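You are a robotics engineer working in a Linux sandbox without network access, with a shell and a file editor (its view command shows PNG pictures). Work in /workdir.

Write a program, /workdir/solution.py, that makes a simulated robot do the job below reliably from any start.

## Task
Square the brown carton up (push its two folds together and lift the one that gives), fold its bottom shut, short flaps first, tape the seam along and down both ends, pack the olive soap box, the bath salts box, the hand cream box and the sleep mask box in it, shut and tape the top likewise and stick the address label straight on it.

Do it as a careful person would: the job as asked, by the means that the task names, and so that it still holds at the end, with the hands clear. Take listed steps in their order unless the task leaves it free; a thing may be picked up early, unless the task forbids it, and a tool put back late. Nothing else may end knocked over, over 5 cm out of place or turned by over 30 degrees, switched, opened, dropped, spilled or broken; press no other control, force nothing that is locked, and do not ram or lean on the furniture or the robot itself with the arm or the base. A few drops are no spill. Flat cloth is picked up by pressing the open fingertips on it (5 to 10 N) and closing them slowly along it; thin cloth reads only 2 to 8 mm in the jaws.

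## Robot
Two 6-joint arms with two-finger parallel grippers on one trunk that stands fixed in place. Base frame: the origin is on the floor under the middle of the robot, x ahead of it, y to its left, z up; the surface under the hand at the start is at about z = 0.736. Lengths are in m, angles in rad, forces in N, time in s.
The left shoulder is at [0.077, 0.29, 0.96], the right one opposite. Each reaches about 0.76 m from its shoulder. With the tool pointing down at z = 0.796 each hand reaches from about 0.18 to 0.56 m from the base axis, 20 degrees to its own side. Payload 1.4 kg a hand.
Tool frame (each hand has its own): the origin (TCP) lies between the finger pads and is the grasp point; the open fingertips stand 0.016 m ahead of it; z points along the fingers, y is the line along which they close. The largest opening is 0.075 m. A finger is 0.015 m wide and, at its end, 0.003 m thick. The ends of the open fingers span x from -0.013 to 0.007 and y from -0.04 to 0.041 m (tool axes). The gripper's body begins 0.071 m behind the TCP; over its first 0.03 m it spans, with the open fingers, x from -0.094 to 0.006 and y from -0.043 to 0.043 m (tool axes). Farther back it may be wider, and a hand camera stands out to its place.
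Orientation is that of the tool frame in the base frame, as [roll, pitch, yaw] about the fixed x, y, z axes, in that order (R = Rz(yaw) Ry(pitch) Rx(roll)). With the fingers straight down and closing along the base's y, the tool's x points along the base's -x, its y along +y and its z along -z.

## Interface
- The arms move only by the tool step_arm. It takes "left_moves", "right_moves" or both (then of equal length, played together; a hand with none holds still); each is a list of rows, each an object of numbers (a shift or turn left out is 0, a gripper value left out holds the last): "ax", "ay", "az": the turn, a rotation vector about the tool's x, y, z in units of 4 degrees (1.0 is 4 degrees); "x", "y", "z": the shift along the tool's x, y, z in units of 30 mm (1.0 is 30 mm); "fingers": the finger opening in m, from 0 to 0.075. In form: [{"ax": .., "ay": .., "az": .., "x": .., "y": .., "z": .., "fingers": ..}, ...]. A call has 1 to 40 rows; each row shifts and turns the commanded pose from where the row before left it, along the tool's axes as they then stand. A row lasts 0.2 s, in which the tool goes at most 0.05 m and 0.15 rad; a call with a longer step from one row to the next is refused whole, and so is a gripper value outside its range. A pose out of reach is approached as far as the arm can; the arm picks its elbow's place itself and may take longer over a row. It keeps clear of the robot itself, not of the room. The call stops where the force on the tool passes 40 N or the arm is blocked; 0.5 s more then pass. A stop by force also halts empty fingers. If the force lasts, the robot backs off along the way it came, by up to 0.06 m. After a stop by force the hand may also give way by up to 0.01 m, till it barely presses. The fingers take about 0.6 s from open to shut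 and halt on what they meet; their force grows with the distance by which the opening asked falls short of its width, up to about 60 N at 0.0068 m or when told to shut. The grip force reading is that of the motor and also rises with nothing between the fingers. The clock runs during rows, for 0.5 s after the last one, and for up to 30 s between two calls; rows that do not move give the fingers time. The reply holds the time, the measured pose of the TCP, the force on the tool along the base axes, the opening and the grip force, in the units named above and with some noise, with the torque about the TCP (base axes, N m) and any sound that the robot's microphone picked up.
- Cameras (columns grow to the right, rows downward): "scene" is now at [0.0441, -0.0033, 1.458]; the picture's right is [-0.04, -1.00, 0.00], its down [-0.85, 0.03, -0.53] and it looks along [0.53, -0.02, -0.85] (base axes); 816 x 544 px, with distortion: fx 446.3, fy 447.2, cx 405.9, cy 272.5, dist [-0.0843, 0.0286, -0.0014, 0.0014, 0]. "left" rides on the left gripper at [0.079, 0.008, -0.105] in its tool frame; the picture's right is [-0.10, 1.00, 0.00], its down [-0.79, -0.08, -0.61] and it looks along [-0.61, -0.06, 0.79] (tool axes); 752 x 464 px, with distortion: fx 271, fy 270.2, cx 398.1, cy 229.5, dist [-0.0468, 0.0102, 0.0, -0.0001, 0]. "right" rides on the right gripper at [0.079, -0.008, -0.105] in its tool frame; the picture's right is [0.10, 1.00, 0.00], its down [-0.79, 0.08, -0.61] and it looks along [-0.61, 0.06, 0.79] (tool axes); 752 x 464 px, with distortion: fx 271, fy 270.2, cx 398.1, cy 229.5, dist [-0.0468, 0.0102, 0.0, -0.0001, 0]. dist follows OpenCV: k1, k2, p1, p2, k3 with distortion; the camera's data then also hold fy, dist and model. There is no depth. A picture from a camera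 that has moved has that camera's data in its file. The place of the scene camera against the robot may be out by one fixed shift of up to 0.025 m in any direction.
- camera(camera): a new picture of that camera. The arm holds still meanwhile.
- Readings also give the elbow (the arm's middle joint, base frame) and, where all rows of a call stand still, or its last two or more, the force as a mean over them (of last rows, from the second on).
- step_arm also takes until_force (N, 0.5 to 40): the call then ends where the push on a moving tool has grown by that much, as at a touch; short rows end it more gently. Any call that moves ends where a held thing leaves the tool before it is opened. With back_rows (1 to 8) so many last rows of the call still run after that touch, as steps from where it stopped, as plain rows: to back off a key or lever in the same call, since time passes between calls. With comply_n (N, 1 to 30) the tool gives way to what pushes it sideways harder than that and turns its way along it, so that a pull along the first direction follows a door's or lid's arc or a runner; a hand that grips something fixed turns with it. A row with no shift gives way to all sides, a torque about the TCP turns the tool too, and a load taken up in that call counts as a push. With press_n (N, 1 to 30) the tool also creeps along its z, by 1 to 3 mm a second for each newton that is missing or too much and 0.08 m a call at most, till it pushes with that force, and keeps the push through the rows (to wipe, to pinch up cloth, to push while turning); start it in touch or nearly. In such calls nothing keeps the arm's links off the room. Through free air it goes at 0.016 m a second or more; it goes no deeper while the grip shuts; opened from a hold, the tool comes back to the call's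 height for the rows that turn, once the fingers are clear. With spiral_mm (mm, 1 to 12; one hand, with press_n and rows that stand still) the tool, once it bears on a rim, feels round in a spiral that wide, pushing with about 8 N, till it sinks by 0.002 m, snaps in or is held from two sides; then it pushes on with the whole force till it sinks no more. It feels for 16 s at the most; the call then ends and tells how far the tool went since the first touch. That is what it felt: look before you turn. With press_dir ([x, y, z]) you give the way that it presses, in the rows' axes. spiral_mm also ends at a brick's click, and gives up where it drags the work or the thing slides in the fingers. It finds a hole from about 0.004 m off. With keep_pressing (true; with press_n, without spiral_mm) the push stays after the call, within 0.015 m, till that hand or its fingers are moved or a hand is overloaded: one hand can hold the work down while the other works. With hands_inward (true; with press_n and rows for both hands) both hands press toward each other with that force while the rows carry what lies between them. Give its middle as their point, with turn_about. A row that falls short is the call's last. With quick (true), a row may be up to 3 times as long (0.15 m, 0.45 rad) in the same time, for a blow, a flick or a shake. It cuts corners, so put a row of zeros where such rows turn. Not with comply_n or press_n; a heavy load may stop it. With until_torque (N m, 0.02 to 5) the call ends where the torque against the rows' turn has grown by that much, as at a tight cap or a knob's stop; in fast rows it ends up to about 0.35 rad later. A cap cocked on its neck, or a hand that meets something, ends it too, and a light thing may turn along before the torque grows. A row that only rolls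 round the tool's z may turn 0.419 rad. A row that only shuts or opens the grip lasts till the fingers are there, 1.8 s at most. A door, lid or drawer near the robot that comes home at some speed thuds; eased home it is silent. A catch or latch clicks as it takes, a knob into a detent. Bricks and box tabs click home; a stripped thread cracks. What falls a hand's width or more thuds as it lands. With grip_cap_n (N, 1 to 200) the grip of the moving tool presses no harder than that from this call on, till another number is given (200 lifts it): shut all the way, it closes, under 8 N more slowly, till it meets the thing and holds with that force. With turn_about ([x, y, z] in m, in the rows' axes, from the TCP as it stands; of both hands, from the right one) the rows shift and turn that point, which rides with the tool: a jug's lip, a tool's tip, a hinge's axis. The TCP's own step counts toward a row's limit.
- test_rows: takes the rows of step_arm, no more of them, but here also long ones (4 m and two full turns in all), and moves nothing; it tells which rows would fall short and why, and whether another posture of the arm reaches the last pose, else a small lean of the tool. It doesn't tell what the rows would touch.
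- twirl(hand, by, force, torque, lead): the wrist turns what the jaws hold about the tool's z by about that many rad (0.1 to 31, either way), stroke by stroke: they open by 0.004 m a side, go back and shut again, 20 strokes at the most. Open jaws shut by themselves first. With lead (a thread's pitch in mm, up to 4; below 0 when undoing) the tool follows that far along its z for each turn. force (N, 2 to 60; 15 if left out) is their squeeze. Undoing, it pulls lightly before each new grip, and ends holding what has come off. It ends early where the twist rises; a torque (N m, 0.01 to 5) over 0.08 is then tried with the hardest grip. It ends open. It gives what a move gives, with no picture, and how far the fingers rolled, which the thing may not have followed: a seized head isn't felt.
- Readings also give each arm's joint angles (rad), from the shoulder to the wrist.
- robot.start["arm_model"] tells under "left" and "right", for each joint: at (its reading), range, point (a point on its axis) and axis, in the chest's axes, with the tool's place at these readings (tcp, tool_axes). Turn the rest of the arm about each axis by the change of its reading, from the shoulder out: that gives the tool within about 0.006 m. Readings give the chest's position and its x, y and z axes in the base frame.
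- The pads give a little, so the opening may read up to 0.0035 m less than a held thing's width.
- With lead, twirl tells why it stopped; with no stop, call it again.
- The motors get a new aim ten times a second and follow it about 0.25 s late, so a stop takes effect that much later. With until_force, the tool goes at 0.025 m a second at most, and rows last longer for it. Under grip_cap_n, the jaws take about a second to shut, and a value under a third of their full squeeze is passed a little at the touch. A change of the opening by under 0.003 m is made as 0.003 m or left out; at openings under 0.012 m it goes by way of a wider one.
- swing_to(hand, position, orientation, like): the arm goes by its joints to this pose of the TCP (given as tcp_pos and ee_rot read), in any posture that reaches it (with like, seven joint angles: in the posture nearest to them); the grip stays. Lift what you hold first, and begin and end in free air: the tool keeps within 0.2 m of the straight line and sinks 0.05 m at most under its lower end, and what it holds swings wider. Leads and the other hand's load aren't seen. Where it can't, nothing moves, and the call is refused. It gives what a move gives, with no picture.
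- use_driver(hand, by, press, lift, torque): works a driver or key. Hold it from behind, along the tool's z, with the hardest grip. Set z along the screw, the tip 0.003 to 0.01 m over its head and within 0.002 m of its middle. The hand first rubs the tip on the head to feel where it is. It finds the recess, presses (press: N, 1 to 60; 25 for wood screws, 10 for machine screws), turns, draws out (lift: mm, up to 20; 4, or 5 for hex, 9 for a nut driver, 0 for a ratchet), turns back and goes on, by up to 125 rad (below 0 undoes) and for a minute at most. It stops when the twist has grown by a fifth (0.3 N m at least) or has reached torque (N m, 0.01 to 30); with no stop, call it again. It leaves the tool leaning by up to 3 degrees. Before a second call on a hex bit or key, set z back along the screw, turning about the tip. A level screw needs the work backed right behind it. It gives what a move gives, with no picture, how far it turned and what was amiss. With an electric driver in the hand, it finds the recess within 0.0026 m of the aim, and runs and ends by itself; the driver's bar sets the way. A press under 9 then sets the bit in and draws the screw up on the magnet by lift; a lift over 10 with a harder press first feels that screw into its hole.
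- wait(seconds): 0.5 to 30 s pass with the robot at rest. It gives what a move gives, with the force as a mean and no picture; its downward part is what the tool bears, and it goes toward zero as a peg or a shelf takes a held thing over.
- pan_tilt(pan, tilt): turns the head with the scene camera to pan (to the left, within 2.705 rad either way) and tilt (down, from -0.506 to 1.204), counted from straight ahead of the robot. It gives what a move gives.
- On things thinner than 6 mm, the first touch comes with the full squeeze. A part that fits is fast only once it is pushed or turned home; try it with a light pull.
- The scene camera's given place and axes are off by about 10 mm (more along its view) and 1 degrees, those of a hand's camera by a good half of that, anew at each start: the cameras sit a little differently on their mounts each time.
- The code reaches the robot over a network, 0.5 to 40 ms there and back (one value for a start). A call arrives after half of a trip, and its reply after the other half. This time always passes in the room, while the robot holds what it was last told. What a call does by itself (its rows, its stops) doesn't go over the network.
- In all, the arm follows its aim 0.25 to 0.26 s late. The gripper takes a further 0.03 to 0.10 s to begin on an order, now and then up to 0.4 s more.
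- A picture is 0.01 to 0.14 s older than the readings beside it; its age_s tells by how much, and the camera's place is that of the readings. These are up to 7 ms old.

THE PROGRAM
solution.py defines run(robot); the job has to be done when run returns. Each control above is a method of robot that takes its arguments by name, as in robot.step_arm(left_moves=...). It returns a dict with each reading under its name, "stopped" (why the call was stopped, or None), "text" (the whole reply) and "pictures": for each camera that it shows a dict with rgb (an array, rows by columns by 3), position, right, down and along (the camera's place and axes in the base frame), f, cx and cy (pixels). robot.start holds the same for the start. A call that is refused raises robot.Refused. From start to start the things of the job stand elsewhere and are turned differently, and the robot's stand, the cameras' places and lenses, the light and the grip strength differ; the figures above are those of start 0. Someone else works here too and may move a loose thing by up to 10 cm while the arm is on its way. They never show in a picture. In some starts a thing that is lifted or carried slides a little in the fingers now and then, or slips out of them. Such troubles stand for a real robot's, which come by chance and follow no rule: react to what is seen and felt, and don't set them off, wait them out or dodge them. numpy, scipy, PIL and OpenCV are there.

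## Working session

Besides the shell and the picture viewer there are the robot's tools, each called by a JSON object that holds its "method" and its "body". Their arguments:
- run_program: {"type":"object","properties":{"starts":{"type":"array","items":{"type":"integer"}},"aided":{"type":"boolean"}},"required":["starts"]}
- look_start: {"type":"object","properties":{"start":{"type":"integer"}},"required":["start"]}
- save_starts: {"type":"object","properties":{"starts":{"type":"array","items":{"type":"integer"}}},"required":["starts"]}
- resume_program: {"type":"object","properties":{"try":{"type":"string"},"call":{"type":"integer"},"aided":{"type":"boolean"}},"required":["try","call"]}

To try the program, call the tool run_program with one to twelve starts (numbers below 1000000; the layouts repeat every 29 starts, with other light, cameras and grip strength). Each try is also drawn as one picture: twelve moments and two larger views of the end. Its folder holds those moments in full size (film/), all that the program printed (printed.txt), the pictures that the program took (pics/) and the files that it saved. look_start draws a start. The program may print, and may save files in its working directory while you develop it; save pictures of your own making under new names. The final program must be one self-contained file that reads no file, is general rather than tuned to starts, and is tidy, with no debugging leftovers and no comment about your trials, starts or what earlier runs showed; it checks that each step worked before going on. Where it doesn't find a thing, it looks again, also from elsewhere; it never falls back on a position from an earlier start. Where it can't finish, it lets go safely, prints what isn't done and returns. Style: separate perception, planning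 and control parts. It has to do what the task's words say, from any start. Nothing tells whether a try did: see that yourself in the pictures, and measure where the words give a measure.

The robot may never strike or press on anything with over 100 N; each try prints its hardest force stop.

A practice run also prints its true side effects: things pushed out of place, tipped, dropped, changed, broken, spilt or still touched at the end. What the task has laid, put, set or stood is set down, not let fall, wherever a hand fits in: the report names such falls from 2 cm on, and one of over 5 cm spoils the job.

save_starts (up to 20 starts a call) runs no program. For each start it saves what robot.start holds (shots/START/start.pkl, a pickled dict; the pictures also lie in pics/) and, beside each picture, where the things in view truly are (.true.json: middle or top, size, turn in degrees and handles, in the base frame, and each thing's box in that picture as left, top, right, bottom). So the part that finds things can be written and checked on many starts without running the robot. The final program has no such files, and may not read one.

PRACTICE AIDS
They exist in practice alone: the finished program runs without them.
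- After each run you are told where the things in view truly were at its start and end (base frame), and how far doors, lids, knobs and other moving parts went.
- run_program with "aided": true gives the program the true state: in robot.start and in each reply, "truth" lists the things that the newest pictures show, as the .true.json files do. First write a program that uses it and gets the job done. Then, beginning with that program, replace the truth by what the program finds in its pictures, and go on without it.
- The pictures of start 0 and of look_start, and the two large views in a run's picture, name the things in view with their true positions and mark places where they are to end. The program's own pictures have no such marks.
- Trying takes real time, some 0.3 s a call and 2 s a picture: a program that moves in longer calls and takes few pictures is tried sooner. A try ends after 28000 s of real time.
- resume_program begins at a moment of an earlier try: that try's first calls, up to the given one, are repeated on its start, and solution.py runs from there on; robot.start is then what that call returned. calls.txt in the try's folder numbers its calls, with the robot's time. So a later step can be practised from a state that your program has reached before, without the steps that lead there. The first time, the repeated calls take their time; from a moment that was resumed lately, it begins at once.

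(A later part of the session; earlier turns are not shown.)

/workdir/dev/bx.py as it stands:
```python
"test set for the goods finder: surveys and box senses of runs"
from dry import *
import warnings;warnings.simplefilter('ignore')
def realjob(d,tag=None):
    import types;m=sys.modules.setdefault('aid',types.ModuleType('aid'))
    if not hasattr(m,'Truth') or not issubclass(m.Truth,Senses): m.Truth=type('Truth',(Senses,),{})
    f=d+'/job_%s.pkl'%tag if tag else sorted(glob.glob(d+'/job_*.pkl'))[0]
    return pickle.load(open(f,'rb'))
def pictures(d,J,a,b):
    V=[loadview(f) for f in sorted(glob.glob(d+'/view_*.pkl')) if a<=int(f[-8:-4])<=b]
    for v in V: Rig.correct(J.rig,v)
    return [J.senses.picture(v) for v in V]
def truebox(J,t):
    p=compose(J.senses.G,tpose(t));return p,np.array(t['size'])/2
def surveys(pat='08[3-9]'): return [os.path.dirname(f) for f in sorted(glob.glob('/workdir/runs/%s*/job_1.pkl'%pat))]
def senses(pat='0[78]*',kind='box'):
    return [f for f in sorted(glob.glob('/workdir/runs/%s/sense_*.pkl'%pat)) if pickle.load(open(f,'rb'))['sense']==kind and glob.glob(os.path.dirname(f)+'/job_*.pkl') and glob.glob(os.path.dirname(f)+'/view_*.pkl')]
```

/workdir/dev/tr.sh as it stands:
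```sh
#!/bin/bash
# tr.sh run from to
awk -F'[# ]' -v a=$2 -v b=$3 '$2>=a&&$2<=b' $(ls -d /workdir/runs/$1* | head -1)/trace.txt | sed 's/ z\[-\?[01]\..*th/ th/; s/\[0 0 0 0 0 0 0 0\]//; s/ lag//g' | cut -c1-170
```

```bash
cd /workdir && bash dev/tr.sh 101_start111 289 433 | cut -c1-150 | head -80
```

```text
#289 find carton d[-2 -12 0] r[0 0 13] th89 up[88 91 89 91] lo[0 0 0 0] ERR d[-1 -1 0] r[0 0 -1] th-0 up[-3 1 -2 1] lo[0 0 0 0] ag0.81
#290 roll_over:554 l[-1 1 -4] P[0 0 0] w0.0 C[413 -141 869] y-72 th89 [90 90 90 90 0 0 0 0]
#291 roll_over:554 r[3 0 3] P[-1 -1 0] w0.0 C[414 -141 869] y-72 th89 [90 90 90 90 0 0 0 0]
#292 roll_over:554 l[-1 -1 2] P[1 -1 -1] w0.0 r[-1 0 0] P[-1 0 0] w0.0 C[413 -141 869] y-72 th89 [90 90 90 90 0 0 0 0]
#293 roll_over:554 l[1 0 0] P[0 0 -1] w0.0 r[0 0 -2] P[-1 -1 0] w0.0 C[413 -141 869] y-72 th89 [90 90 90 90 0 0 0 0]
#296 carton d[2 2 0] r[0 0 1] th89 up[88 91 88 91] lo[0 0 0 0] ERR d[1 1 -1] r[0 0 0] th-0 up[-2 1 -2 1] lo[0 0 0 0] ag0.88
#297 roll_over:556 l[0 1 0] P[2 -2 -2] w0.0 r[0 0 -2] P[-1 -1 0] w0.0 C[413 -139 869] y-72 th89 [90 90 90 90 0 0 0 0]
#298 roll_over:557 l[0 0 -1] P[5 -12 -1] w0.0 r[1 0 1] P[-6 9 0] w0.0 C[413 -139 870] y-72 th89 [90 90 90 90 0 0 0 0]
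#299 roll_over:560 l[3 3 -3] P[0 -10 1] w0.0 r[1 3 1] P[-4 9 0] w0.0 C[411 -122 896] y-84 th89 [90 90 90 90 0 0 0 0]
#300 roll_over:560 l[0 2 -5] P[-3 -9 2] w0.0 r[-2 5 1] P[1 9 1] w0.0 C[403 -100 900] y-100 th89 [90 90 90 90 0 0 0 0]
#301 roll_over:560 l[1 1 -5] P[-2 -10 2] w0.0 r[-3 3 0] P[2 9 2] w0.0 C[402 -100 858] y-99 th89 [90 90 90 90 0 0 0 0]
#302 roll_over:562 l[0 1 -5] P[-2 -10 0] w0.0 r[-2 1 1] P[2 10 -1] w0.0 C[402 -100 821] y-99 th89 [90 90 90 90 0 0 0 0]
#303 roll_over:562 l[0 5 -5] P[1 -1 1] w0.0 r[-2 0 0] P[0 0 0] w0.0 C[402 -100 821] y-99 th89 [90 90 90 90 0 0 0 0]
#304 roll_over:562 l[1 2 -3] P[0 0 1] w0.0 r[-2 2 0] P[0 -1 1] w0.0 C[402 -99 821] y-99 th89 [90 90 90 90 0 0 0 0]
#305 rest:37 l[-1 1 -2] P[-1 0 0] w0.0 C[402 -99 821] y-99 th89 [90 90 90 90 0 0 0 0]
#306 rest:37 r[0 0 -1] P[-1 0 0] w0.0 C[402 -100 821] y-99 th89 [90 90 0 0 0 0 0 0]
#309 find carton d[-3 1 3] r[-1 -1 0] th89 up[90 90 89 90] lo[0 0 0 0] ERR d[0 1 -1] r[0 0 0] th0 up[0 0 0 0] lo[0 0 0 0] ag0.69
#310 roll_over:554 l[-1 0 -4] P[-1 1 1] w0.0 C[402 -99 822] y-99 th89 [90 0 90 0 0 0 0 0]
#311 roll_over:554 r[-9 6 -10] P[-2 -3 4] w0.0 C[402 -99 822] y-99 th89 [90 0 90 0 0 0 0 0]
#312 roll_over:554 l[-1 1 0] P[0 0 0] w0.0 r[2 -2 1] P[-1 -2 4] w0.0 C[402 -99 822] y-99 th89 [90 0 90 0 0 0 0 0]
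#313 roll_over:554 r[-6 2 -5] P[0 -2 5] w0.0 C[402 -99 822] y-99 th89 [90 0 90 0 0 0 0 0]
#316 carton d[0 0 2] r[1 -1 0] th89 up[90 90 89 90] lo[0 0 0 0] ERR d[0 1 1] r[0 0 0] th-0 up[0 0 -2 0] lo[0 0 0 0] ag0.77
#317 roll_over:556 l[1 0 2] P[-1 1 0] w0.0 r[-19 2 -26] P[1 -3 10] w0.0 C[402 -99 822] y-99 th89 
#318 roll_over:557 l[6 -2 8] P[-4 -9 0] w0.0 r[-22 5 -28] P[2 7 12] w0.0 C[401 -100 825] y-102 th89 
#319 perform:157 l[3 3 -7] P[-2 1 1] w0.0 r[0 1 -1] P[-2 -1 2] w0.0 C[402 -99 822] y-103 th89 
#320 back_off:815 l[-1 0 -3] P[0 1 0] w0.0 C[402 -99 822] y-103 th89 
#321 back_off:815 r[4 2 3] P[-5 -4 2] w0.0 C[402 -98 822] y-103 th89 
#322 rest:37 l[1 -1 -3] P[-2 1 0] w0.0 C[402 -98 822] y-103 th89 
#323 rest:37 r[1 3 1] P[-2 0 0] w0.0 C[402 -98 821] y-103 th89 
#326 find carton d[-1 0 0] r[0 4 0] th89 up[90 90 88 90] lo[0 0 0 0] ERR d[1 1 0] r[0 0 0] th0 up[0 0 0 0] lo[0 0 0 0] ag0.72
#329 find gun d[4 0 0] r[0 0 -1] ERR d[-4 1 0] r[0 0 -1]
#332 find box d[1 -1 0] r[0 0 -1] ERR d[2 -3 -1] r[0 0 -1]
#335 find box d[0 1 0] r[0 0 1] ERR d[-1 0 -1] r[0 0 0]
#338 find box d[0 2 0] r[0 0 0] ERR d[0 1 -1] r[0 0 0]
#341 find box d[0 -1 0] r[0 0 0] ERR d[0 -1 -1] r[0 0 1]
#344 find label d[1 0 -2] r[0 0 0] ERR d[1 0 -2] r[0 0 0]
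#345 roll_over:554 l[-1 1 -1] P[0 -1 0] w0.0 C[402 -98 821] y-103 th89 [90 0 90 0 0 0 0 0]
#346 roll_over:554 r[-18 7 -20] P[0 -3 6] w0.0 C[402 -98 821] y-103 th89 [90 0 90 0 0 0 0 0]
#347 roll_over:554 l[0 -1 -1] P[0 0 0] w0.0 r[1 -1 -4] P[-2 -5 11] w0.0 C[402 -98 821] y-103 th89 [90 0 90 0 0 0 0 0]
#348 roll_over:554 r[-19 6 -20] P[1 -5 13] w0.0 C[402 -98 821] y-103 th89 [90 0 90 0 0 0 0 0]
#351 carton d[1 0 1] r[0 -1 0] th89 up[90 90 88 90] lo[0 0 0 0] ERR d[1 1 1] r[0 0 0] th-0 up[0 0 -2 0] lo[0 0 0 0] ag0.73
#352 roll_over:556 l[1 0 -2] P[0 0 0] w0.0 r[-30 3 -36] P[2 -5 13] w0.0 C[402 -98 822] y-103 th89 
#353 perform:157 l[0 0 -3] P[-1 1 0] w0.0 r[0 2 0] P[-3 -3 3] w0.0 C[402 -98 822] y-103 th89 
#354 back_off:815 l[1 -1 -1] P[0 1 0] w0.0 C[402 -98 822] y-103 th89 
#355 back_off:815 r[3 4 3] P[-6 -6 4] w0.0 C[402 -98 821] y-103 th89 
#356 rest:37 l[0 1 -3] P[0 0 0] w0.0 C[402 -98 821] y-103 th89 
#357 rest:37 r[0 2 1] P[-1 0 0] w0.0 C[402 -98 821] y-103 th89 
#360 find carton d[0 0 0] r[0 0 0] th89 up[91 90 88 90] lo[0 0 0 0] ERR d[1 1 -1] r[0 1 0] th-0 up[1 0 0 0] lo[0 0 0 0] ag0.70
#363 find gun d[0 -1 0] r[0 0 0] ERR d[-4 -1 0] r[0 0 -1]
#366 find box d[0 0 0] r[0 0 0] ERR d[2 -3 -1] r[0 0 -1]
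#369 find box d[0 0 0] r[0 0 1] ERR d[-1 0 -1] r[0 0 1]
#372 find box d[0 1 0] r[0 0 1] ERR d[0 2 -1] r[0 0 1]
#375 find box d[0 0 0] r[0 0 0] ERR d[0 -1 -1] r[0 0 1]
#378 find label d[1 1 -1] r[0 0 -2] ERR d[2 1 -3] r[0 0 -2]
#379 roll_over:554 l[-1 -1 -5] P[-1 3 1] w0.0 C[402 -98 821] y-103 th89 [90 0 90 0 0 0 0 0]
#380 roll_over:554 r[-14 6 -16] P[-1 -3 6] w0.0 C[402 -98 821] y-103 th89 [90 0 90 0 0 0 0 0]
#381 roll_over:554 l[-1 1 0] P[-1 1 0] w0.0 r[-9 3 -15] P[-2 -6 13] w0.0 C[402 -98 821] y-103 th89 [90 0 90 0 0 0 0 0]
#382 roll_over:554 l[3 -1 3] P[-1 2 1] w0.0 r[-10 1 -14] P[-1 -6 13] w0.0 C[402 -98 821] y-103 th89 [90 0 90 0 0 0 0 0]
#385 carton d[-1 0 1] r[0 -1 0] th89 up[91 90 88 90] lo[0 0 0 0] ERR d[0 1 1] r[0 0 0] th-0 up[1 0 -3 0] lo[0 0 0 0] ag0.78
#386 roll_over:556 l[3 -1 2] P[-1 1 0] w0.0 r[-20 2 -28] P[-2 -7 15] w0.0 C[402 -98 821] y-103 th89 [90 0 0 0 0 0 0 0]
#387 roll_over:557 l[4 -4 5] P[-4 -7 1] w0.0 r[-24 4 -30] P[2 4 14] w0.0 C[404 -102 823] y-107 th89 [90 0 0 0 0 0 0 0]
#388 perform:157 l[2 2 -3] P[-1 1 1] w0.0 r[1 0 -2] P[-4 -3 3] w0.0 C[405 -102 821] y-107 th89 [90 0 0 0 0 0 0 0]
#389 back_off:815 l[0 1 -3] P[0 0 0] w0.0 C[405 -102 821] y-107 th89 [90 0 0 0 0 0 0 0]
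#390 back_off:815 r[1 3 2] P[-4 -3 2] w0.0 C[405 -101 821] y-107 th89 [90 0 0 0 0 0 0 0]
#391 rest:37 l[0 1 -1] P[0 0 0] w0.0 C[405 -101 821] y-107 th89 [90 0 0 0 0 0 0 0]
#392 rest:37 r[1 3 1] P[-2 0 0] w0.0 C[405 -101 821] y-107 th89 [90 0 0 0 0 0 0 0]
#395 find carton d[3 0 3] r[0 5 0] th89 up[91 90 88 90] lo[0 0 0 0] ERR d[1 1 0] r[0 1 0] th0 up[1 0 0 0] lo[0 0 0 0] ag0.72
#398 find gun d[-1 0 0] r[0 0 0] ERR d[-5 0 0] r[0 0 -1]
#401 find box d[0 0 0] r[0 0 0] ERR d[2 -2 -1] r[0 0 0]
#404 find box d[0 0 0] r[0 0 -1] ERR d[-1 0 -1] r[0 0 0]
#407 find box d[0 -1 0] r[0 0 0] ERR d[1 1 -1] r[0 0 0]
#410 find box d[-1 0 0] r[0 0 1] ERR d[-1 -1 -1] r[0 0 3]
#413 find label d[0 0 0] r[0 0 2] ERR d[1 1 -2] r[0 0 0]
#414 roll_over:554 l[0 2 -3] P[0 0 0] w0.0 C[405 -101 821] y-107 th89 [90 90 90 0 0 0 0 0]
#415 roll_over:554 r[-12 6 -14] P[-3 -4 6] w0.0 C[405 -101 821] y-107 th89 [90 90 90 0 0 0 0 0]
#416 roll_over:554 l[-5 0 -4] P[0 0 0] w0.0 r[0 0 -4] P[-3 -5 8] w0.0 C[405 -101 821] y-107 th89 [90 90 90 0 0 0 0 0]
#417 roll_over:554 l[5 -1 5] P[-1 1 0] w0.0 r[-13 4 -14] P[-1 -6 12] w0.0 C[405 -101 821] y-107 th89 [90 90 90 0 0 0 0 0]
#420 carton d[0 1 0] r[0 0 0] th89 up[91 90 88 90] lo[0 0 0 0] ERR d[1 2 0] r[0 0 0] th-0 up[1 0 -2 0] lo[0 0 0 0] ag0.79
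#421 roll_over:556 l[4 -2 5] P[0 0 0] w0.0 r[-16 1 -22] P[-1 -6 14] w0.0 C[405 -102 821] y-107 th89 
#422 roll_over:557 l[6 -5 8] P[-5 -8 0] w0.0 r[-19 6 -23] P[1 2 14] w0.0 C[404 -104 823] y-112 th89 
```

```bash
cd /workdir && cat src/70_perform.py src/80_job.py
```

```text
# ======================================================================================
# Control: performing a planned manoeuvre
# ======================================================================================

def go(rig, table, boxes, hand, goal, fingers=None, margins=(0.025, 0.008)):
    """Bring an arm to some joint angles, round the things."""
    fingers = {} if fingers is None or abs(fingers - rig.width(hand)) < 0.002 else {hand: fingers}
    space, start = Space(rig, table, boxes, **fingers), rig.arm[hand].joints(rig.aim[hand])
    if fingers or np.abs(goal - start).max() > 0.001:
        way = next(filter(None, (space.route(hand, start, goal, margin) for margin in margins)), None)
        if way is None:
            raise Unfinished("the %s arm has no free way" % hand)
        rig.trim[hand] = np.zeros(6)
        rig.sweep(fingers, **{hand: way})


class Performance(Actor):
    """Plays a planned manoeuvre on the robot, and plans the rest anew after each look."""

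    def __init__(self, rig, senses, plan):
        super().__init__(plan.chosen)
        self.rig, self.senses, self.plan = rig, senses, plan

    def see(self, sense, expected, *details):
        self.plan.seen.append(getattr(self.senses, sense)(expected, *details))
        if self.plan.ease() < TIGHT:
            self.plan.improve()
        if self.plan.ease(with_following=False) < -ROOMY:
            raise Unfinished("the work has moved out of reach")
        return self.plan.seen[-1]

    def go(self, hand, pose, fingers=None):
        go(self.rig, self.plan.space.table, self.plan.space.things + self.work, hand, self.rig.arm[hand].joints(pose), fingers)

    def travel(self, fingers=None, **poses):
        """Bring the hands through free air to poses, one after the other."""
        for hand, pose in poses.items():
            self.go(hand, pose, fingers)
        self.rig.settle(*poses)

    def rest(self, *hands):
        for hand in hands:
            self.go(hand, WATCH[hand], 0.0)

    def move(self, step, fingers=None, hold=0, steer=(), settle=(), within=0.035, **ways):
        """Move in straight lines, by `step` a row. Then the hands in `steer` or `settle` make up for their lag."""
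        self.rig.move(step, fingers, hold, **ways)
        for hand in ways:
            if self.rig.width(hand) < self.rig.load[hand].least:
                raise Unfinished("the %s hand has lost its hold" % hand)
            if norm(self.rig.lag(hand)) > within:
                raise Unfinished("the %s hand has slipped or is caught" % hand)
        self.rig.settle(*settle)
        for hand in steer:
            self.rig.steer(hand)

    def withdraw(self, hand, way):
        """Move up along the part of a way that lies above the hand."""
        self.rig.move(0.015, **{hand: [pose for pose in way[:-1] if pose[0][2] > self.rig.pose(hand)[0][2]] + way[-1:]})

    def grip(self, **openings):
        self.rig.grip(**openings)

    def take(self, hand, thickness, load=Load(), most=200):
        """Shut a hand on something that thick."""
        self.rig.grip(most, **{hand: 0.0})
        least = max(0.4 * thickness, thickness - 0.012, EMPTY)
        if not least < self.rig.width(hand) < 1.2 * thickness + 0.005:
            self.release(hand, 0.025)
            raise Unfinished("the %s hand has missed its grip" % hand)
        self.rig.load[hand] = load._replace(source=self.rig.load[hand].source or self.rig.aim[hand][:2], least=max(least / 2, EMPTY))

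    def bear(self, hand, load):
        """Say what a shut hand holds."""
        self.rig.load[hand] = load._replace(source=load.source or self.rig.load[hand].source, least=self.rig.load[hand].least)

    def release(self, hand, by):
        self.rig.load[hand], self.rig.trim[hand] = Load(), self.rig.trim[hand] * (self.rig.load[hand].weight < 2)
        self.rig.grip(**{hand: self.rig.width(hand) + by})

    def recover(self, manoeuvre, hand, pose):
        plan = best_plan(Space(self.rig, self.plan.space.table, self.plan.space.things), [partial(manoeuvre, hand=hand, pose=pose, work=self.work)])
        with suppress(Unfinished):
            plan.manoeuvre(Performance(self.rig, self.senses, plan))

    def let_go(self):
        """After a trouble: put back what is carried, and lift the hands off the work. Only the label stays in the fingers."""
        rig = self.rig
        with suppress(Unfinished):
            rig.relax()
        for hand, load in sorted(rig.load.items(), key=lambda item: item[1].weight):
            if load.weight:
                self.recover(put_back, hand, load.source)
            with suppress(Unfinished):
                if rig.width(hand) > BOARD / 3:
                    self.release(hand, 0.025)
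            if apart(rig.aim[hand], WATCH[hand])[0] > 0.05:
                self.recover(back_off, hand, rig.aim[hand])


# ======================================================================================
# The job
# ======================================================================================

ASIDE = {"left": (vec(0.18, 0.52, 1.0), tool(55, 10)), "right": (vec(0.17, -0.55, 1.0), tool(-60, 10))}
ROUGH_TABLE_HEIGHT = 0.736
ATTEMPTS = 8
SQUEEZES = ((0.0027, 0.002, (22, 27)), (0.0033, 0.001, (22, 28)), (0.002, 0.003, (22, 28, 33)))    # how deep each hand pushes, and how hard


class Bench:
    """What is known of the things on the table, and looking for them."""

    righted = False

    def __init__(self, rig, senses):
        self.rig, self.senses = rig, senses
        self.table = self.carton = self.gun = self.label = self.label_hold = None
        self.goods, self.packed = {}, {}

    def things(self, *but):
        if self.carton is None:
            return []
        named = {name: [box] for name, box in self.goods.items()}
        named["carton"] = [self.carton.bounds()]
        named["gun"] = within_frame(self.gun, GUN_BOXES)
        named["label"] = within_frame(self.label, [FEEDER]) + [(self.label, LABEL_HALF)]
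        return [box for name, boxes in named.items() if name not in but for box in boxes]

    def space(self, *but):
        return Space(self.rig, self.table, self.things(*but))

    def rest(self):
        for hand in HANDS:
            go(self.rig, self.table, self.things("carton") + self.carton.panels(), hand, self.rig.arm[hand].joints(WATCH[hand]), 0.0)

    def tour(self, hand, *stops):
        """Views by a hand's camera from some lists of joint angles."""
        views = []
        for pending in stops:
            while pending:
                goal = pending.pop(int(np.abs(pending - self.rig.joints(hand)).sum(1).argmin()))
                with suppress(Unfinished):
                    go(self.rig, self.table, self.things(), hand, goal, margins=[0.05])
                    views.append(self.rig.look(hand))
        go(self.rig, self.table, self.things(), hand, self.rig.arm[hand].joints(ASIDE[hand]), margins=(0.05, 0.03))
        return views

    def survey(self):
        """Look at the table with all cameras, calibrate the robot on the flat carton, and find the things."""
        rig, senses = self.rig, self.senses
        for hand in HANDS:
            rig.anchor(hand)
        rig.sweep(dict.fromkeys(HANDS, OPEN), **{hand: [rig.arm[hand].joints(ASIDE[hand])] for hand in HANDS})
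        rig.turn_head(-0.2, 1.0)
        first = [Picture(rig.look(), plan_grid(0.01, ROUGH_TABLE_HEIGHT)[25:55, 50:130].reshape(-1, 3))]
        self.table = senses.table = Table(first[0], ROUGH_TABLE_HEIGHT)
        flat = found(find_flat_carton(first[0], self.table), "flat carton")
        self.table.carve(first, [(flat, FLAT_HALF + 0.008)])
        goods = [point for name in GOODS for point in spot_goods(name, first, self.table)[:1]]
        beside = {"left": np.median(goods or [flat[0] + 0.35 * Y], 0), "right": (find_gun(first, self.table) or shifted(flat, -0.3 * Y))[0]}
        views = [first[0].view]
        for hand in HANDS:
            space = Space(rig, self.table, [])
            views += self.tour(hand, space.viewpoints(hand, flat[0], 8), space.viewpoints(hand, beside[hand], 3, (0.3, 0.4)))
        views.append(rig.look())
        flat = senses.calibrate(views, flat)
        self.table = senses.table = Table(senses.picture(views[-1]), flat[0][2])
        pictures = [senses.picture(view) for view in views]
        senses.usual = {camera: np.median([picture.base for picture in pictures if picture.view.name == camera], 0) for camera in CAMERAS}
        self.goods = {name: found(find_goods(name, pictures, self.table), name) for name in GOODS}
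        self.gun = found(find_gun(pictures, self.table), "tape gun")
        self.label = found(find_label(pictures, self.table), "label")
        self.carton = lying(flat, rad(2))
        self.table.carve(pictures, self.things("carton") + within_frame(self.gun, [GUN_ROOM])
                         + [(flat, FLAT_HALF), (self.label, LABEL_HALF + 0.03 * UP)])
        self.rest()

    def find(self, name, finder, places):
        """What finder(pictures) gives; if that is nothing, the hands' cameras look at some places from elsewhere."""
        self.rest()
        pictures = self.senses.pictures()
        thing = finder(pictures)
        for hand in HANDS:
            if thing is None:
                views = self.tour(hand, *(self.space().viewpoints(hand, point, 2, (0.28, 0.42), 0.05) for point in places))
                pictures += map(self.senses.picture, views + [self.rig.look()])
                thing = finder(pictures)
                self.rest()
        return found(thing, name)

    def find_carton(self, expected):
        self.carton, guesses = expected, [expected] + ways_to_rest(expected, self.table.height, self.righted)
        self.carton = self.find("carton", lambda pictures: find_carton(self.senses.sights(pictures), guesses, doubts_at_rest), [expected.pose[0]])

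    def find_gun(self, expected):
        self.gun = expected
        self.gun = self.find("tape gun", partial(find_gun, table=self.table), [expected[0]])

    def find_box(self, name, expected):
        """Find one of the goods that is not yet packed, on the table or in the carton; if it has moved, from close by."""
        self.goods[name] = known = expected, self.goods[name][1]
        places = [expected[0], self.carton.pose[0]]

        def finder(pictures):
            close = len(pictures) > len(CAMERAS)
            box = find_goods(name, pictures, self.table, known, tumbled=close)
            self.goods[name] = box or known
            places[0] = self.goods[name][0][0]
            return box if close or box and apart(box[0], expected)[0] < 0.012 else None

        self.goods[name] = box = self.find(name, finder, places)
        if self.carton.shut(LOWER) and (np.abs(local(self.carton.pose, box[0][0])) < (LONG / 2, SHORT / 2, 1.0)).all():
            self.packed[name] = within_frame(invert(self.carton.pose), [self.goods.pop(name)])[0]

    def find_all(self):
        """Find the things anew: any of them may have been moved."""
        self.find_carton(self.carton)
        self.find_gun(self.gun)
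        for name, (pose, _) in list(self.goods.items()):
            self.find_box(name, pose)
        if not self.label_hold or fit_label(self.senses.pictures(), self.label):
            self.label, self.label_hold = self.find("label", partial(find_label, table=self.table), [self.label[0]]), None


def merit(plan, wanted):
    """0 for a plan with the room wanted, and less by what it lacks; what is to follow may have a little less."""
    return min(plan.ease(with_following=False) - wanted, 0) + min(plan.ease() - wanted + TIGHT, 0)


def both_ways(box):
    return [((box[0][0], box[0][1] @ rot_z(half)), box[1]) for half in (0, np.pi)]


class Job(Bench):
    """The steps of the job. Each goes on from how the things are, and raises Unfinished unless it sees that it is done."""

    attempt, hints = 0, ()

    # ---- Planning and making room

    def wanted_room(self):
        return TIGHT * (0.6 + self.attempt % 2)

    def plan(self, handled, *manoeuvres, attempts=2):
        return best_plan(self.space(*handled), manoeuvres, attempts, self.wanted_room(), self.hints)

    def perform(self, plan):
        if plan.ease(with_following=False) < -TIGHT * (1 + self.attempt / 2):
            raise Unfinished("the arms have no room for it")
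        do, self.hints = Performance(self.rig, self.senses, plan), plan.hints()
        try:
            return plan.manoeuvre(do)
        except Unfinished:
            do.let_go()
            raise

    def arrange(self, handled, *groups):
        """A plan from the first of some groups of manoeuvres that has room enough, for which the goods and the gun are moved if need be."""
        loose, options = tuple(name for name in ("gun", *self.goods) if name not in handled), []
        for manoeuvres, ignored in itertools.product(filter(None, groups), dict.fromkeys([(), tuple(self.goods), loose])):
            plan = self.plan([*handled, *ignored], *manoeuvres, attempts=3 + self.attempt)
            options.append((merit(plan, self.wanted_room()) - TIGHT / 3 * len(options), plan, ignored))
            if max(option[0] for option in options) >= -TIGHT / 3 * len(options):
                break
        _, plan, ignored = max(options, key=lambda option: option[0])

        def ease_with(boxes):
            return plan.within(Space(self.rig, self.table, plan.space.things + boxes)).ease() - min(plan.ease(), TIGHT)

        for name in ignored:
            if ease_with(within_frame(self.gun, GUN_BOXES) if name == "gun" else [self.goods[name]]) < -0.001:
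                (self.lay_gun_ready if name == "gun" else partial(self.lay_box_aside, name))(
                    lambda boxes: ease_with([(pose, half + 0.01) for pose, half in boxes]) > -0.001)
        return plan.within(self.space(*handled))

    def work_on_carton(self, manoeuvre, *handled, most_shifts=1):
        """Perform a manoeuvre on the carton, after shifting that to a better place if need be."""
        for shifts_left in range(most_shifts, -1, -1):
            direct = partial(manoeuvre, carton=self.carton)
            plan = self.arrange(["carton", *handled], [direct], shifts_left and shifts(self.carton, manoeuvre))
            if plan.manoeuvre is direct:
                return self.perform(plan)
            self.find_carton(self.perform(plan))

    def work_on_gun(self, *manoeuvres):
        """Perform one of some manoeuvres on the gun, after bringing that to a better place if need be."""
        manoeuvres = [partial(manoeuvre, yaw=yaw) for yaw in (0, 180) for manoeuvre in manoeuvres]

        def plan(*ways):
            return self.plan(["gun"], *(partial(way, gun=self.gun) for way in ways), attempts=2 + self.attempt)

        for shifts_left in (2, 1, 0):
            best = direct = plan(*manoeuvres)
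            for shifting in ([partial(shift_gun, yaw=yaw, following=one) for yaw in (0, 180) for one in (manoeuvres[0], manoeuvres[-1])],
                             [partial(draw_gun, yaw=yaw) for yaw in (0, 180)]):
                if shifts_left and best.ease() < -TIGHT / 2:
                    best = max(best, plan(*shifting), key=Plan.ease)
            self.find_gun(self.perform(best))
            if best is direct:
                return

    def move_gun(self, *goals):
        self.work_on_gun(*(partial(move_gun, goal=goal) for goal in goals))

    def ease_of_taking(self, gun):
        return Plan(self.space("gun", "carton"), lambda do: take_gun(do, gun, taping_grip(do))).ease()

    def lay_gun_ready(self, harmless=lambda boxes: True):
        """Lay the gun out of the way and, if it can be, so that it can be taken for taping."""
        def places(wish):
            return self.space("gun").free_places(wish, (0.06, 0.06, 0.3), GUN_BALLS, GUN_FEET, 0.012)

        ready = (gun for gun in places((vec(0.46, -0.58, self.gun[0][2]), rot_z(rad(40))))
                 if all(self.ease_of_taking(swung(gun, gun[0], yaw * UP)) > TIGHT for yaw in (-0.08, 0.08)))
        goals = (gun for gun in itertools.chain(ready, places(self.gun)) if harmless(within_frame(gun, GUN_BOXES)))
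        self.move_gun(*itertools.islice(goals, 5))

    def neighbours(self, name):
        return [box for other, box in self.goods.items() if other != name]

    def lay_box(self, name, wish, suits):
        """Lay one of the goods near a point, in a place for which suits(box) holds."""
        def takings():
            return [dict(hand=hand, name=name, box=box) for box in both_ways(self.goods[name]) for hand in self.hands_for(box[0][0])]

        def moving():
            return self.plan(["carton", *self.goods], *(partial(move_box, **taking, goal=goal, around=self.carton.panels() + self.neighbours(name))
                                                        for pair in goals for taking in takings() for goal, _ in pair), attempts=1)

        (middle, _), half = self.goods[name]
        places = (pose for spread, margin in (((0.08, 0.08, 2.0), 0.02), ((0.08, 0.2, 2.0), 0.012), ((0.1, 0.5, 2.0), 0.01)) for pose in
                  self.space(name).free_places((vec(*wish, middle[2]), np.eye(3)), spread, filling(half, 0.012), CORNERS[::2] * half, margin))
        goals = list(itertools.islice((both_ways((pose, half)) for pose in places if any(map(suits, both_ways((pose, half))))), 4))
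        plan = moving()
        if plan.ease() < 0:
            drawing = self.plan([name], *(partial(draw_box, **taking) for taking in takings()), attempts=3)
            if drawing.ease() > plan.ease():
                self.find_box(name, self.perform(drawing))
                plan = moving()
        self.find_box(name, self.perform(plan))

    def lay_box_aside(self, name, harmless):
        """Lay one of the goods out of the way, where it can easily be taken."""
        space, around = self.space("carton", *self.goods), self.carton.panels() + self.neighbours(name)
        self.lay_box(name, (0.36, 0.25), lambda box: any(
            Plan(space, lambda do: pick_box(do, hand, name, box, box_grip(do, box[1], -30, -10, 20), around)).ease() > 0
            for hand in self.hands_for(box[0][0])) and harmless([box]))

    def hands_for(self, point):
        """The hands that reach a point on the table with ease, or else the nearer one."""
        distances = {hand: norm((point - self.rig.arm[hand].shoulder)[:2]) for hand in HANDS}
        return [hand for hand in HANDS if distances[hand] < max(0.52, min(distances.values()) + 0.03)]

    # ---- The steps

    def square_up(self):
        if not self.carton.stands() and self.carton.angle < rad(17):
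            *depths, forces = SQUEEZES[self.attempt % len(SQUEEZES)]
            self.find_carton(self.work_on_carton(partial(open_up, depths=dict(zip(HANDS, depths)), forces=forces)))
            if self.carton.angle < rad(17):
                raise Unfinished("it has stayed flat")
        if not self.carton.stands():
            self.find_carton(self.work_on_carton(stand_up))
        if not self.carton.stands():
            raise Unfinished("it does not stand")

    def fold(self):
        """Fold the upper flaps so far that they can be pressed shut."""
        def folded(walls, degrees):
            return self.carton.flaps[UPPER, list(walls)].min() > rad(degrees) and abs(self.carton.angle - SQUARE) < rad(8)

        tallest = max((2 * half[2] for _, half in self.packed.values()), default=0.0)
        deepest = min(90 + deg(np.arcsin(min((2 * SHORT_HINGE - BOARD - tallest) / FLAP, 1.0))), DEEPEST)
        for manoeuvre, walls, degrees in ((partial(tuck, deepest=deepest), [LEFT], 50), (partial(fold, deepest=deepest), range(4), 26), (crease, SIDES, 36)):
            if not folded(walls, degrees):
                self.find_carton(self.work_on_carton(manoeuvre))
            if not folded(walls, degrees):
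                raise Unfinished("the flaps have sprung back")

    def taped(self):
        shares = tape_shares(self.senses.pictures(), self.carton) if self.carton.shut(UPPER) else []
        return min((share - least for share, least in zip(shares, (0.45, 0.7, 0.7)) if share is not None), default=-1.0) >= 0

    def seal(self):
        if self.taped():
            return
        if self.ease_of_taking(self.gun) < TIGHT / 2:
            self.lay_gun_ready()
        self.fold()
        self.find_carton(self.work_on_carton(partial(tape, gun=self.gun), "gun"))
        if not self.taped():
            raise Unfinished("the tape does not hold all the way")

    def turn_over(self):
        height, halves = self.table.height, [self.goods[name][1] for name in GOODS]
        if self.carton.stands() and self.carton.shut(UPPER):
            self.find_carton(self.work_on_carton(partial(lay_down, height=height)))
        if not self.carton.stands():
            self.righted = True
            self.find_carton(self.perform(self.plan(["carton"], *(
                partial(set_upright, carton=self.carton, height=height, following=partial(try_packing, halves=halves, hand=hand))
                for hand in HANDS), attempts=1)))
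        if not (self.carton.stands() and self.carton.shut(LOWER)):
            raise Unfinished("it does not stand on its bottom")

    def pack(self, name):
        """Pack one of the goods; first the carton or the box is moved, if no hand can both take it and put it in."""
        def packing(hand, box):
            return partial(pack, carton=self.carton, hand=hand, name=name, box=box, packed=packed, loose=self.neighbours(name))

        packed, handled = list(self.packed.values()), ["carton", *self.goods]
        for moves_left in (2, 1, 0) * (name in self.goods):
            box = self.goods[name]
            trials = [partial(try_packing, halves=[box[1]], hand=hand, packed=packed) for hand in HANDS]
            trial = self.plan(["carton"], *(partial(one, carton=self.carton) for one in trials))
            taker, enough, self.hints = trial.manoeuvre.keywords["hand"], min(trial.ease(), TIGHT) - 0.002, trial.chosen
            plan = self.plan(handled, *(packing(hand, one) for hand in self.hands_for(box[0][0]) for one in both_ways(box)), attempts=1)
            if plan.ease() > max(enough, 0) or not moves_left:
                self.packed[name] = self.perform(plan)
                del self.goods[name]
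                return self.find_carton(self.carton)
            if trial.ease() > 0 or moves_left == 1:
                space = self.space(*handled)
                self.lay_box(name, (0.38, 0.2 if taker == "left" else -0.02), lambda box: taker in self.hands_for(box[0][0])
                             and Plan(space, packing(taker, box), trial.chosen).ease() > enough)
            else:
                self.find_carton(self.perform(self.plan(["carton"], *(shift for one in trials for shift in shifts(self.carton, one)))))

    def stick_label(self):
        if not self.label_hold:
            self.label_hold = self.work_on_carton(partial(take_label, label=self.label), "label")
        if self.rig.load["left"].source:
            hold = self.work_on_carton(partial(show_label, hold=self.label_hold), most_shifts=0)
            self.work_on_carton(partial(lay_label, hold=hold), most_shifts=0)
        self.find_carton(self.carton)
        goal = compose(self.carton.pose, LABEL_SPOT)
        label = self.find("label on the carton", partial(fit_label, guess=goal, spread=(0.015, 0.015, 0.0005, 0.1)), [goal[0]])
        self.work_on_carton(partial(smooth_label, label=label), most_shifts=0)
        self.rest()
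        if apart(label, goal)[1] > rad(8):
            print("The label is not straight.")

    def return_gun(self):
        self.move_gun(self.senses.gun_home)
        near(self.gun, self.senses.gun_home, "tape gun")

    def steps(self):
        return [("finding the things", self.survey), ("squaring the carton up", self.square_up),
                ("shutting and taping the bottom", self.seal), ("turning the carton over", self.turn_over),
                *(("packing the " + name, partial(self.pack, name)) for name in GOODS),
                ("shutting and taping the top", self.seal), ("sticking the label on", self.stick_label),
                ("putting the tape gun back", self.return_gun)]

    def carry_out(self, name, step):
        """Try a step until it is done; gives whether it is."""
        for self.attempt in range(ATTEMPTS):
            try:
                if self.attempt and self.carton:
                    self.find_all()
                    if self.gun[1][2, 2] < 0:
                        self.work_on_gun(right_gun)
                step()
                return True
            except Unfinished as trouble:
                print("Trouble with %s: %s." % (name, trouble))
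        return False


def run(robot):
    rig = Rig(robot)
    job = Job(rig, Senses(rig))
    undone = list(itertools.dropwhile(lambda step: job.carry_out(*step), job.steps()))
    if len(undone) > 1 and job.senses.gun_home and job.carry_out(*undone[-1]):
        undone.pop()
    print("Not done: %s." % ", ".join(name for name, _ in undone) if undone else "All done.")
```

```bash
cd /workdir && sed -n 1,40p dev/v.py; cat tmp/c1.py; ls runs/101_start111 | head -30; rm -f tmp/m0.png; python3 dev/v.py 101_start111 -k 349-351 -c 2
```

```text
from dev import *
import argparse
ap=argparse.ArgumentParser();ap.add_argument('run',nargs='?');ap.add_argument('-s',default=':');ap.add_argument('-c',type=int,default=4);ap.add_argument('-z',type=float,default=1);ap.add_argument('--hz',type=float);ap.add_argument('--crop',default='250,60,750,440');ap.add_argument('--hcrop');ap.add_argument('-n');ap.add_argument('-k');ap.add_argument('--noflip',action='store_true')
a=ap.parse_args()
run=a.run or sorted(os.listdir('/workdir/runs'))[-1]
fs=sorted(glob.glob(rundir(run)+'/view_*.pkl'))
if a.k: fs=[f for f in fs if any((lambda r:int(r[0])<=int(f[-8:-4])<=int(r[-1]))(k.split('-')) for k in a.k.split(','))]
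V=[loadview(f) for f in fs]
if a.n: V=[v for v in V if v.name in a.n.split(',')]
V=eval('V[%s]'%a.s);ims=[]
for v in V:
    im=bgr(v);cr=a.crop if v.name=='scene' else a.hcrop;z=a.z if v.name=='scene' else (a.hz or a.z*(1 if a.hcrop else .665))
    if cr: x0,y0,x1,y1=map(int,cr.split(','));im=im[y0:y1,x0:x1]
    if v.name!='scene' and not a.noflip: im=im[::-1,::-1]
    ims.append(cv2.resize(im,None,fx=z,fy=z,interpolation=cv2.INTER_CUBIC if z>1 else cv2.INTER_AREA))
mont(ims,'/workdir/tmp/m0.png',min(a.c,len(ims)),1,[v.n for v in V])
import sys;sys.path.insert(0,'dev')
from bx import *
def trace(d):
    f=open(d+'/trace.pkl','rb');out=[]
    try:
        while 1: out.append(pickle.load(f))
    except EOFError: return out
d='runs/'+sys.argv[1];a,b=map(int,sys.argv[2:4])
J=realjob(d,'1')[0]
for r in trace(d):
    if a<=r['n']<=b:
        h=sys.argv[4];arm=J.rig.arm[h]
        c=true_carton(r['T']);c=c.at(compose(J.senses.G,c.pose))
        if c.pose[1][2,2]<0: c=c.inverted()
        print(r['n'],r['where'])
        for nm,p in (('aim',r['aim'][h]),('pose',r['pose'][h])):
            q=arm.joints(p);L=r['load'][h];C,R=arm.balls(q,r['w'][h],L)
            g=box_gaps(stacked(c.panels()[:8]),C)-R;i,j=np.unravel_index(g.argmin(),g.shape)
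            g2=g[:,len(L.balls)+20:];i2,j2=np.unravel_index(g2.argmin(),g2.shape)
            print('  ',nm,np.round(p[0],3),'z',np.round(p[1][:,2],2),'x',np.round(p[1][:,0],2),'q',np.round(q,2),'gap %.0f panel %d ball %d | body %.0f panel %d ball %d'%(g.min()*1000,i,j-len(L.balls),g2.min()*1000,i2,j2))
        t=r['text'];import re
        print('    ',[l for l in t.split('\n') if not re.match(r'^(t:|left_|right_|chest|head)',l)][:4])
calls.txt
film
film.png
job_1.pkl
job_10.pkl
job_11.pkl
job_2.pkl
job_3.pkl
job_4.pkl
job_5.pkl
job_6.pkl
job_7.pkl
job_8.pkl
job_9.pkl
job_c121.pkl
job_c137.pkl
job_c159.pkl
job_c199.pkl
job_c267.pkl
job_c289.pkl
job_c309.pkl
job_c344.pkl
job_c378.pkl
job_c413.pkl
job_c433.pkl
job_c446.pkl
job_c470.pkl
job_c495.pkl
job_c520.pkl
job_c54.pkl
```

View /workdir/tmp/m0.png

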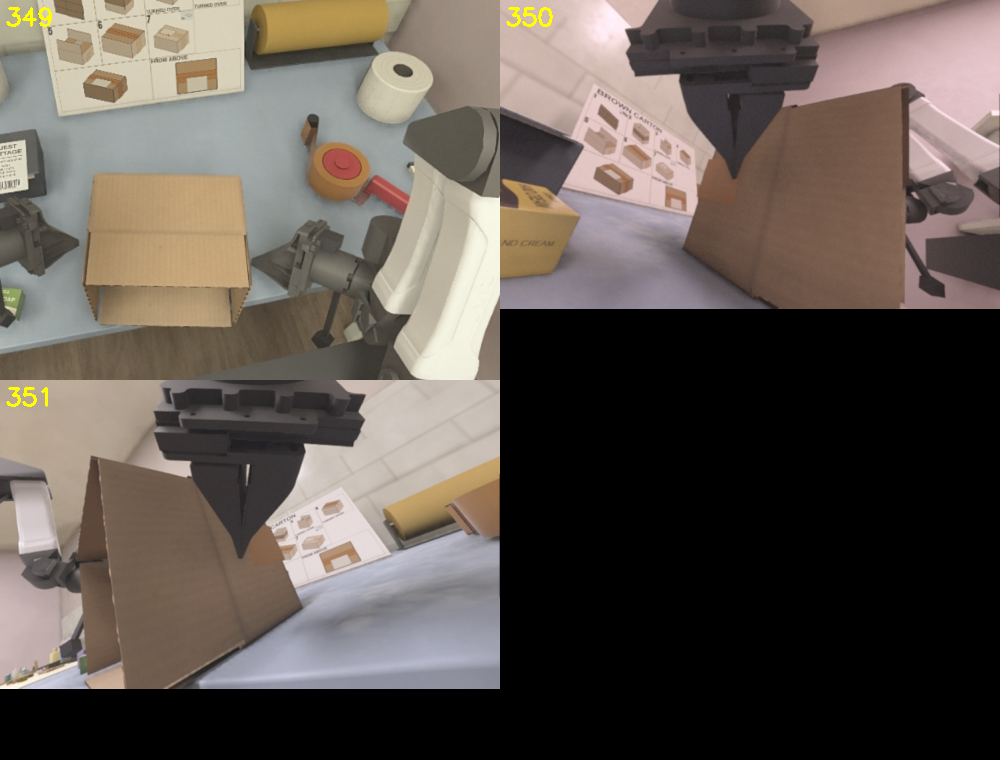

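```bash
cd /workdir && rm -f tmp/m0.png; python3 dev/v.py 101_start111 -k 349,383 -n scene -c 2 -z 2.5 --crop 480,230,760,480; cat src/50_plan.py; grep -n "class Table" -A62 src/20_pictures.py
```

```text
# ======================================================================================
# Planning: what is in the way, and ways round it
# ======================================================================================

TRUNK = [((vec(*middle), np.eye(3)), vec(*half)) for middle, half in (
    ((-0.1, 0.0, 0.6), (0.249, 0.512, 0.287)), ((-0.03, 0.0, 1.2), (0.072, 0.052, 0.3)), ((0.0, 0.0, 1.45), (0.112, 0.102, 0.102)))]
GUARD = 0.018       # the robot keeps its commanded poses this far from its trunk and from each other


def box_gaps(boxes, centres):
    """The distance of each point from each box, below 0 inside; boxes by points."""
    middles, axes, halves = boxes
    beyond = np.abs((centres[None] - middles[:, None]) @ axes) - halves[:, None]
    return norm(np.maximum(beyond, 0), axis=2) + np.minimum(beyond.max(2), 0)


def filling(halves, radius):
    """Balls (x, y, z, radius) that fill a box round the origin."""
    axes = [np.linspace(-half, half, 1 + int(np.ceil(half / max(0.8 * radius, 0.01)))) for half in np.maximum(np.subtract(halves, radius), 0)]
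    return np.array(list(itertools.product(*axes, [radius])))


def arms_apart(*postures):
    """By how much the two arms are farther apart than they must be."""
    return min((cdist(a[0], b[0]) - b[1] - a[1][:, None]).min() - least for a, b, least in zip(*postures, (0.008, GUARD)))


class Space:
    """The room that the arms have: between the table, the robot itself and the things, given as boxes."""

    def __init__(self, rig, table, boxes, **widths):
        self.arm, self.load, self.table, self.things, self.boxes = rig.arm, dict(rig.load), table, boxes, stacked(TRUNK + boxes)
        self.columns = stacked(TRUNK + [(pose, half + (np.abs(pose[1][2]) > 0.7)) for pose, half in boxes])
        self.widths = {hand: max(widths.get(hand, 0.0), rig.width(hand)) for hand in HANDS}
        self.poses = {hand: rig.aim[hand][:2] for hand in HANDS}
        self.trunk, self.resting = stacked(TRUNK), {hand: self.posture(hand, rig.joints(hand)) for hand in HANDS}

    def posture(self, hand, q, width=None, load=None, push=np.zeros(3)):
        """An arm's balls, where they truly are and where the robot is told to have them."""
        arm, width, load = self.arm[hand], self.widths[hand] if width is None else width, load or self.load[hand]
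        told = arm.to_reading(q) + (arm.strain(q, load, push) if push.any() else 0)
        return arm.balls(q, width, load), NOMINAL[hand].balls(told, width)

    def clearance(self, centres, radii, sideways=False):
        """The least distance of some balls to the things and the trunk."""
        return (np.minimum(self.table.clearance(centres), box_gaps(self.columns if sideways else self.boxes, centres).min(0)) - radii).min()

    def guard_room(self, hand, centres, radii):
        """How much farther than the robot demands an arm is from the trunk, and its hand from its own upper arm."""
        shoulder = NOMINAL[hand].shoulder
        own = (cdist(centres[:-14], np.vstack([centres[-5:], shoulder, shoulder - 0.05 * UP])).min(1) - radii[:-14]).min() - 0.04
        return min(own, (box_gaps(self.trunk, centres) - radii).min()) - GUARD

    def gaps(self, hand, q):
        """The least distances of an arm to each of the things, and of what it carries to the table's edge."""
        (centres, radii), told = posture = self.posture(hand, q)
        return np.append((box_gaps(self.boxes, centres) - radii).min(1), [
            (self.table.clearance(centres) - radii).min(), (centres[:, 2] - radii).min() - self.table.height, self.guard_room(hand, *told),
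            arms_apart(posture, self.resting[OTHER[hand]]), self.table.inset(centres[:1 + len(self.load[hand].balls)]).mean() if self.load[hand].weight else 1])

    def route(self, hand, start, goal, margin=0.02):
        """Joint angles to pass on the way from start to goal: over the things, else along two random trees; or None."""
        arm, gaps = self.arm[hand], partial(self.gaps, hand)
        ends = [(q, np.minimum(margin, gaps(q)) - 0.002) for q in (start, goal)]

        def reach(a, b):
            """How far it is free from a toward b, as a fraction."""
            count = 1 + int(np.abs((b - a) * (1, 1, 1, 0.6, 0.5, 0.4)).max() / 0.035)
            for k in range(1, count + 1):
                q = a + (b - a) * k / count
                if (gaps(q) < np.minimum(*(least + 0.03 * norm(q - end) for end, least in ends)).clip(max=margin)).any():
                    return (k - 1) / count
            return 1.0

        for lifts in sorted(itertools.product((0.0, 0.06, 0.13, 0.2), repeat=2), key=sum):
            raised = [above(arm.forward(q), lift) for q, lift in zip((start, goal), lifts) if lift]
            way = [start, *map(arm.joints, raised), goal]
            if all(arm.slack(pose) > 0.02 for pose in raised) and all(reach(a, b) == 1 for a, b in zip(way, way[1:])):
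                return way[1:]
        rng, trees = np.random.default_rng(0), [[[start]], [[goal]]]
        low, high = JOINT_MIN + arm.offset + 0.03, JOINT_MAX + arm.offset - 0.03
        low[2] = 0.45
        for attempt in range(600):
            target = np.clip(rng.normal(start + (goal - start) * rng.random(), 0.25 + attempt / 300), low, high)
            for tree in trees[::1 - 2 * (attempt % 2)]:
                branch = min(tree, key=lambda branch: norm(branch[-1] - target))
                part = reach(branch[-1], target)
                if part == 0:
                    break
                target = branch[-1] + (target - branch[-1]) * part
                tree.append(branch + [target])
            if part == 1:
                stops = trees[0][-1] + trees[1][-1][-2::-1]
                stops = [a + (b - a) * t for a, b in zip(stops, stops[1:]) for t in (0, 1 / 3, 2 / 3)] + [goal]
                way = [0]
                while way[-1] < len(stops) - 1:
                    way.append(next((k for k in range(len(stops) - 1, way[-1] + 1, -1)
                                     if reach(stops[way[-1]], stops[k]) == 1), way[-1] + 1))
                return [stops[k] for k in way[1:]]
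        return None

    def viewpoints(self, hand, target, count, distances=(0.28, 0.48), margin=0.06):
        """Joint angles, as unlike each other as can be, at which a hand's camera sees a point beside its own fingers."""
        rng, good = np.random.default_rng(1), []
        eye, along, down = vec(0.079, 0.008 * SIDE[hand], -0.105), vec(-0.61, -0.06 * SIDE[hand], 0.79), vec(-0.79, 0.0, -0.61)
        for tried in range(12000):
            R = tool(rng.uniform(-130, 130), rng.uniform(-10, 60), rng.uniform(-70, 70))
            sight = R @ unit(along + rng.uniform(-0.5, -0.2) * down + rng.uniform(-0.4, 0.4) * Y)
            pose = holding(target - rng.uniform(*distances) * max(1, 0.75 + tried / 16000) * sight, R, eye)
            if sight[2] < -0.5 and self.arm[hand].slack(pose) > 0.12 and self.gaps(hand, self.arm[hand].joints(pose)).min() > margin:
                good.append(self.arm[hand].joints(pose))
            if len(good) > count * max(15 - tried / 400, 4):
                break
        chosen = good[:1]
        while len(chosen) < min(count, len(good)):
            chosen.append(good[cdist(good, chosen).min(1).argmax()])
        return chosen

    def free_places(self, wish, spread, balls, feet, margin):
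        """Level poses on the table, the nearest to a wish first, in which a thing's balls are clear of the others."""
        for z in sorted(np.random.default_rng(2).normal(0, 1, (1500, 3)), key=norm):
            pose = wish[0] + (*(z[:2] * spread[:2]), 0.0), rot_z(z[2] * spread[2]) @ wish[1]
            if self.table.inset(place(pose, feet)).min() > 0.012 and self.clearance(place(pose, balls[:, :3]), balls[:, 3], True) > margin:
                yield pose
112:class Table:
113-    """The table top's height and outline, and the room that is taken by whatever stands on it."""
114-
115-    CELL, LEVELS = 0.01, 30
116-
117-    def __init__(self, picture, height):
118-        self.height, self.cells = height, plan_grid(self.CELL, height)
119-        seen = sample(picture.table() * picture.open, picture.view.project(self.cells)) > 0.5
120-        labels, _ = ndimage.label(ndimage.binary_opening(seen, np.ones((3, 3))))
121-        sizes = np.bincount(labels.ravel(), minlength=2)
122-        sizes[0] = 0
123-        top = (sizes > max(150, sizes.max() / 8))[labels]
124-        if not top.any():
125-            raise Unfinished("the table is not in sight")
126-        self.bare = self.cells[top]
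127-        self.outline = ConvexHull(self.bare[:, :2]).equations
128-        self.carve([picture])
129-
130-    def inset(self, points):
131-        """How far inside the table's outline points are."""
132-        return -(np.asarray(points)[..., :2] @ self.outline[:, :2].T + self.outline[:, 2]).max(-1)
133-
134-    def carve(self, pictures, known=()):
135-        """Find the room taken by things other than the known boxes.
136-
137-        Wherever a camera sees through to the table or to a low known thing nothing is, and nothing floats above that."""
138-        behind = np.maximum.accumulate(self.inset(self.cells) > 0.03, 0)
139-        for pose, half in known:
140-            behind &= (np.abs(local(pose, self.cells)) - half)[..., :2].max(-1) > 0.015
141-        points = self.cells[behind][:, None] + np.outer(np.arange(self.LEVELS) + 0.8, self.CELL * UP)
142-        empty = np.zeros(points.shape[:2], bool)
143-        for picture in pictures:
144-            clear, low = np.float32(picture.table() > 0.5), 0 * picture.open
145-            for pose, half in known:
146-                if half[2] < 0.025 and local(picture.view.pose, corners((pose, half)))[:, 2].min() > 0.03:
147-                    cv2.fillConvexPoly(low, cv2.convexHull(np.int32(picture.view.project(corners((pose, half + 0.006))))), 1)
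148-            pixels = picture.view.project(points)
149-            empty |= sample(cv2.erode(clear * picture.open, np.ones((5, 5))), pixels) > 0.5
150-            empty[:, 7:] |= sample(cv2.erode((clear + low) * picture.open, np.ones((5, 5))), pixels[:, 7:]) > 0.5
151-        self.heights = np.zeros(behind.shape, int)
152-        self.heights[behind] = np.minimum.accumulate(~empty, 1).sum(1)
153-        self.heights = ndimage.grey_opening(self.heights, (2, 2))
154-        air = np.arange(self.LEVELS + 12) >= self.heights[..., None]
155-        self.distances = (ndimage.distance_transform_edt(air) - ndimage.distance_transform_edt(~air) - air) * self.CELL
156-
157-    def clearance(self, points):
158-        """How far points are from the unknown things."""
159-        return ndimage.map_coordinates(self.distances, ((points - self.cells[0, 0]) / self.CELL - 0.8 * UP).T, order=1, mode="nearest")
```

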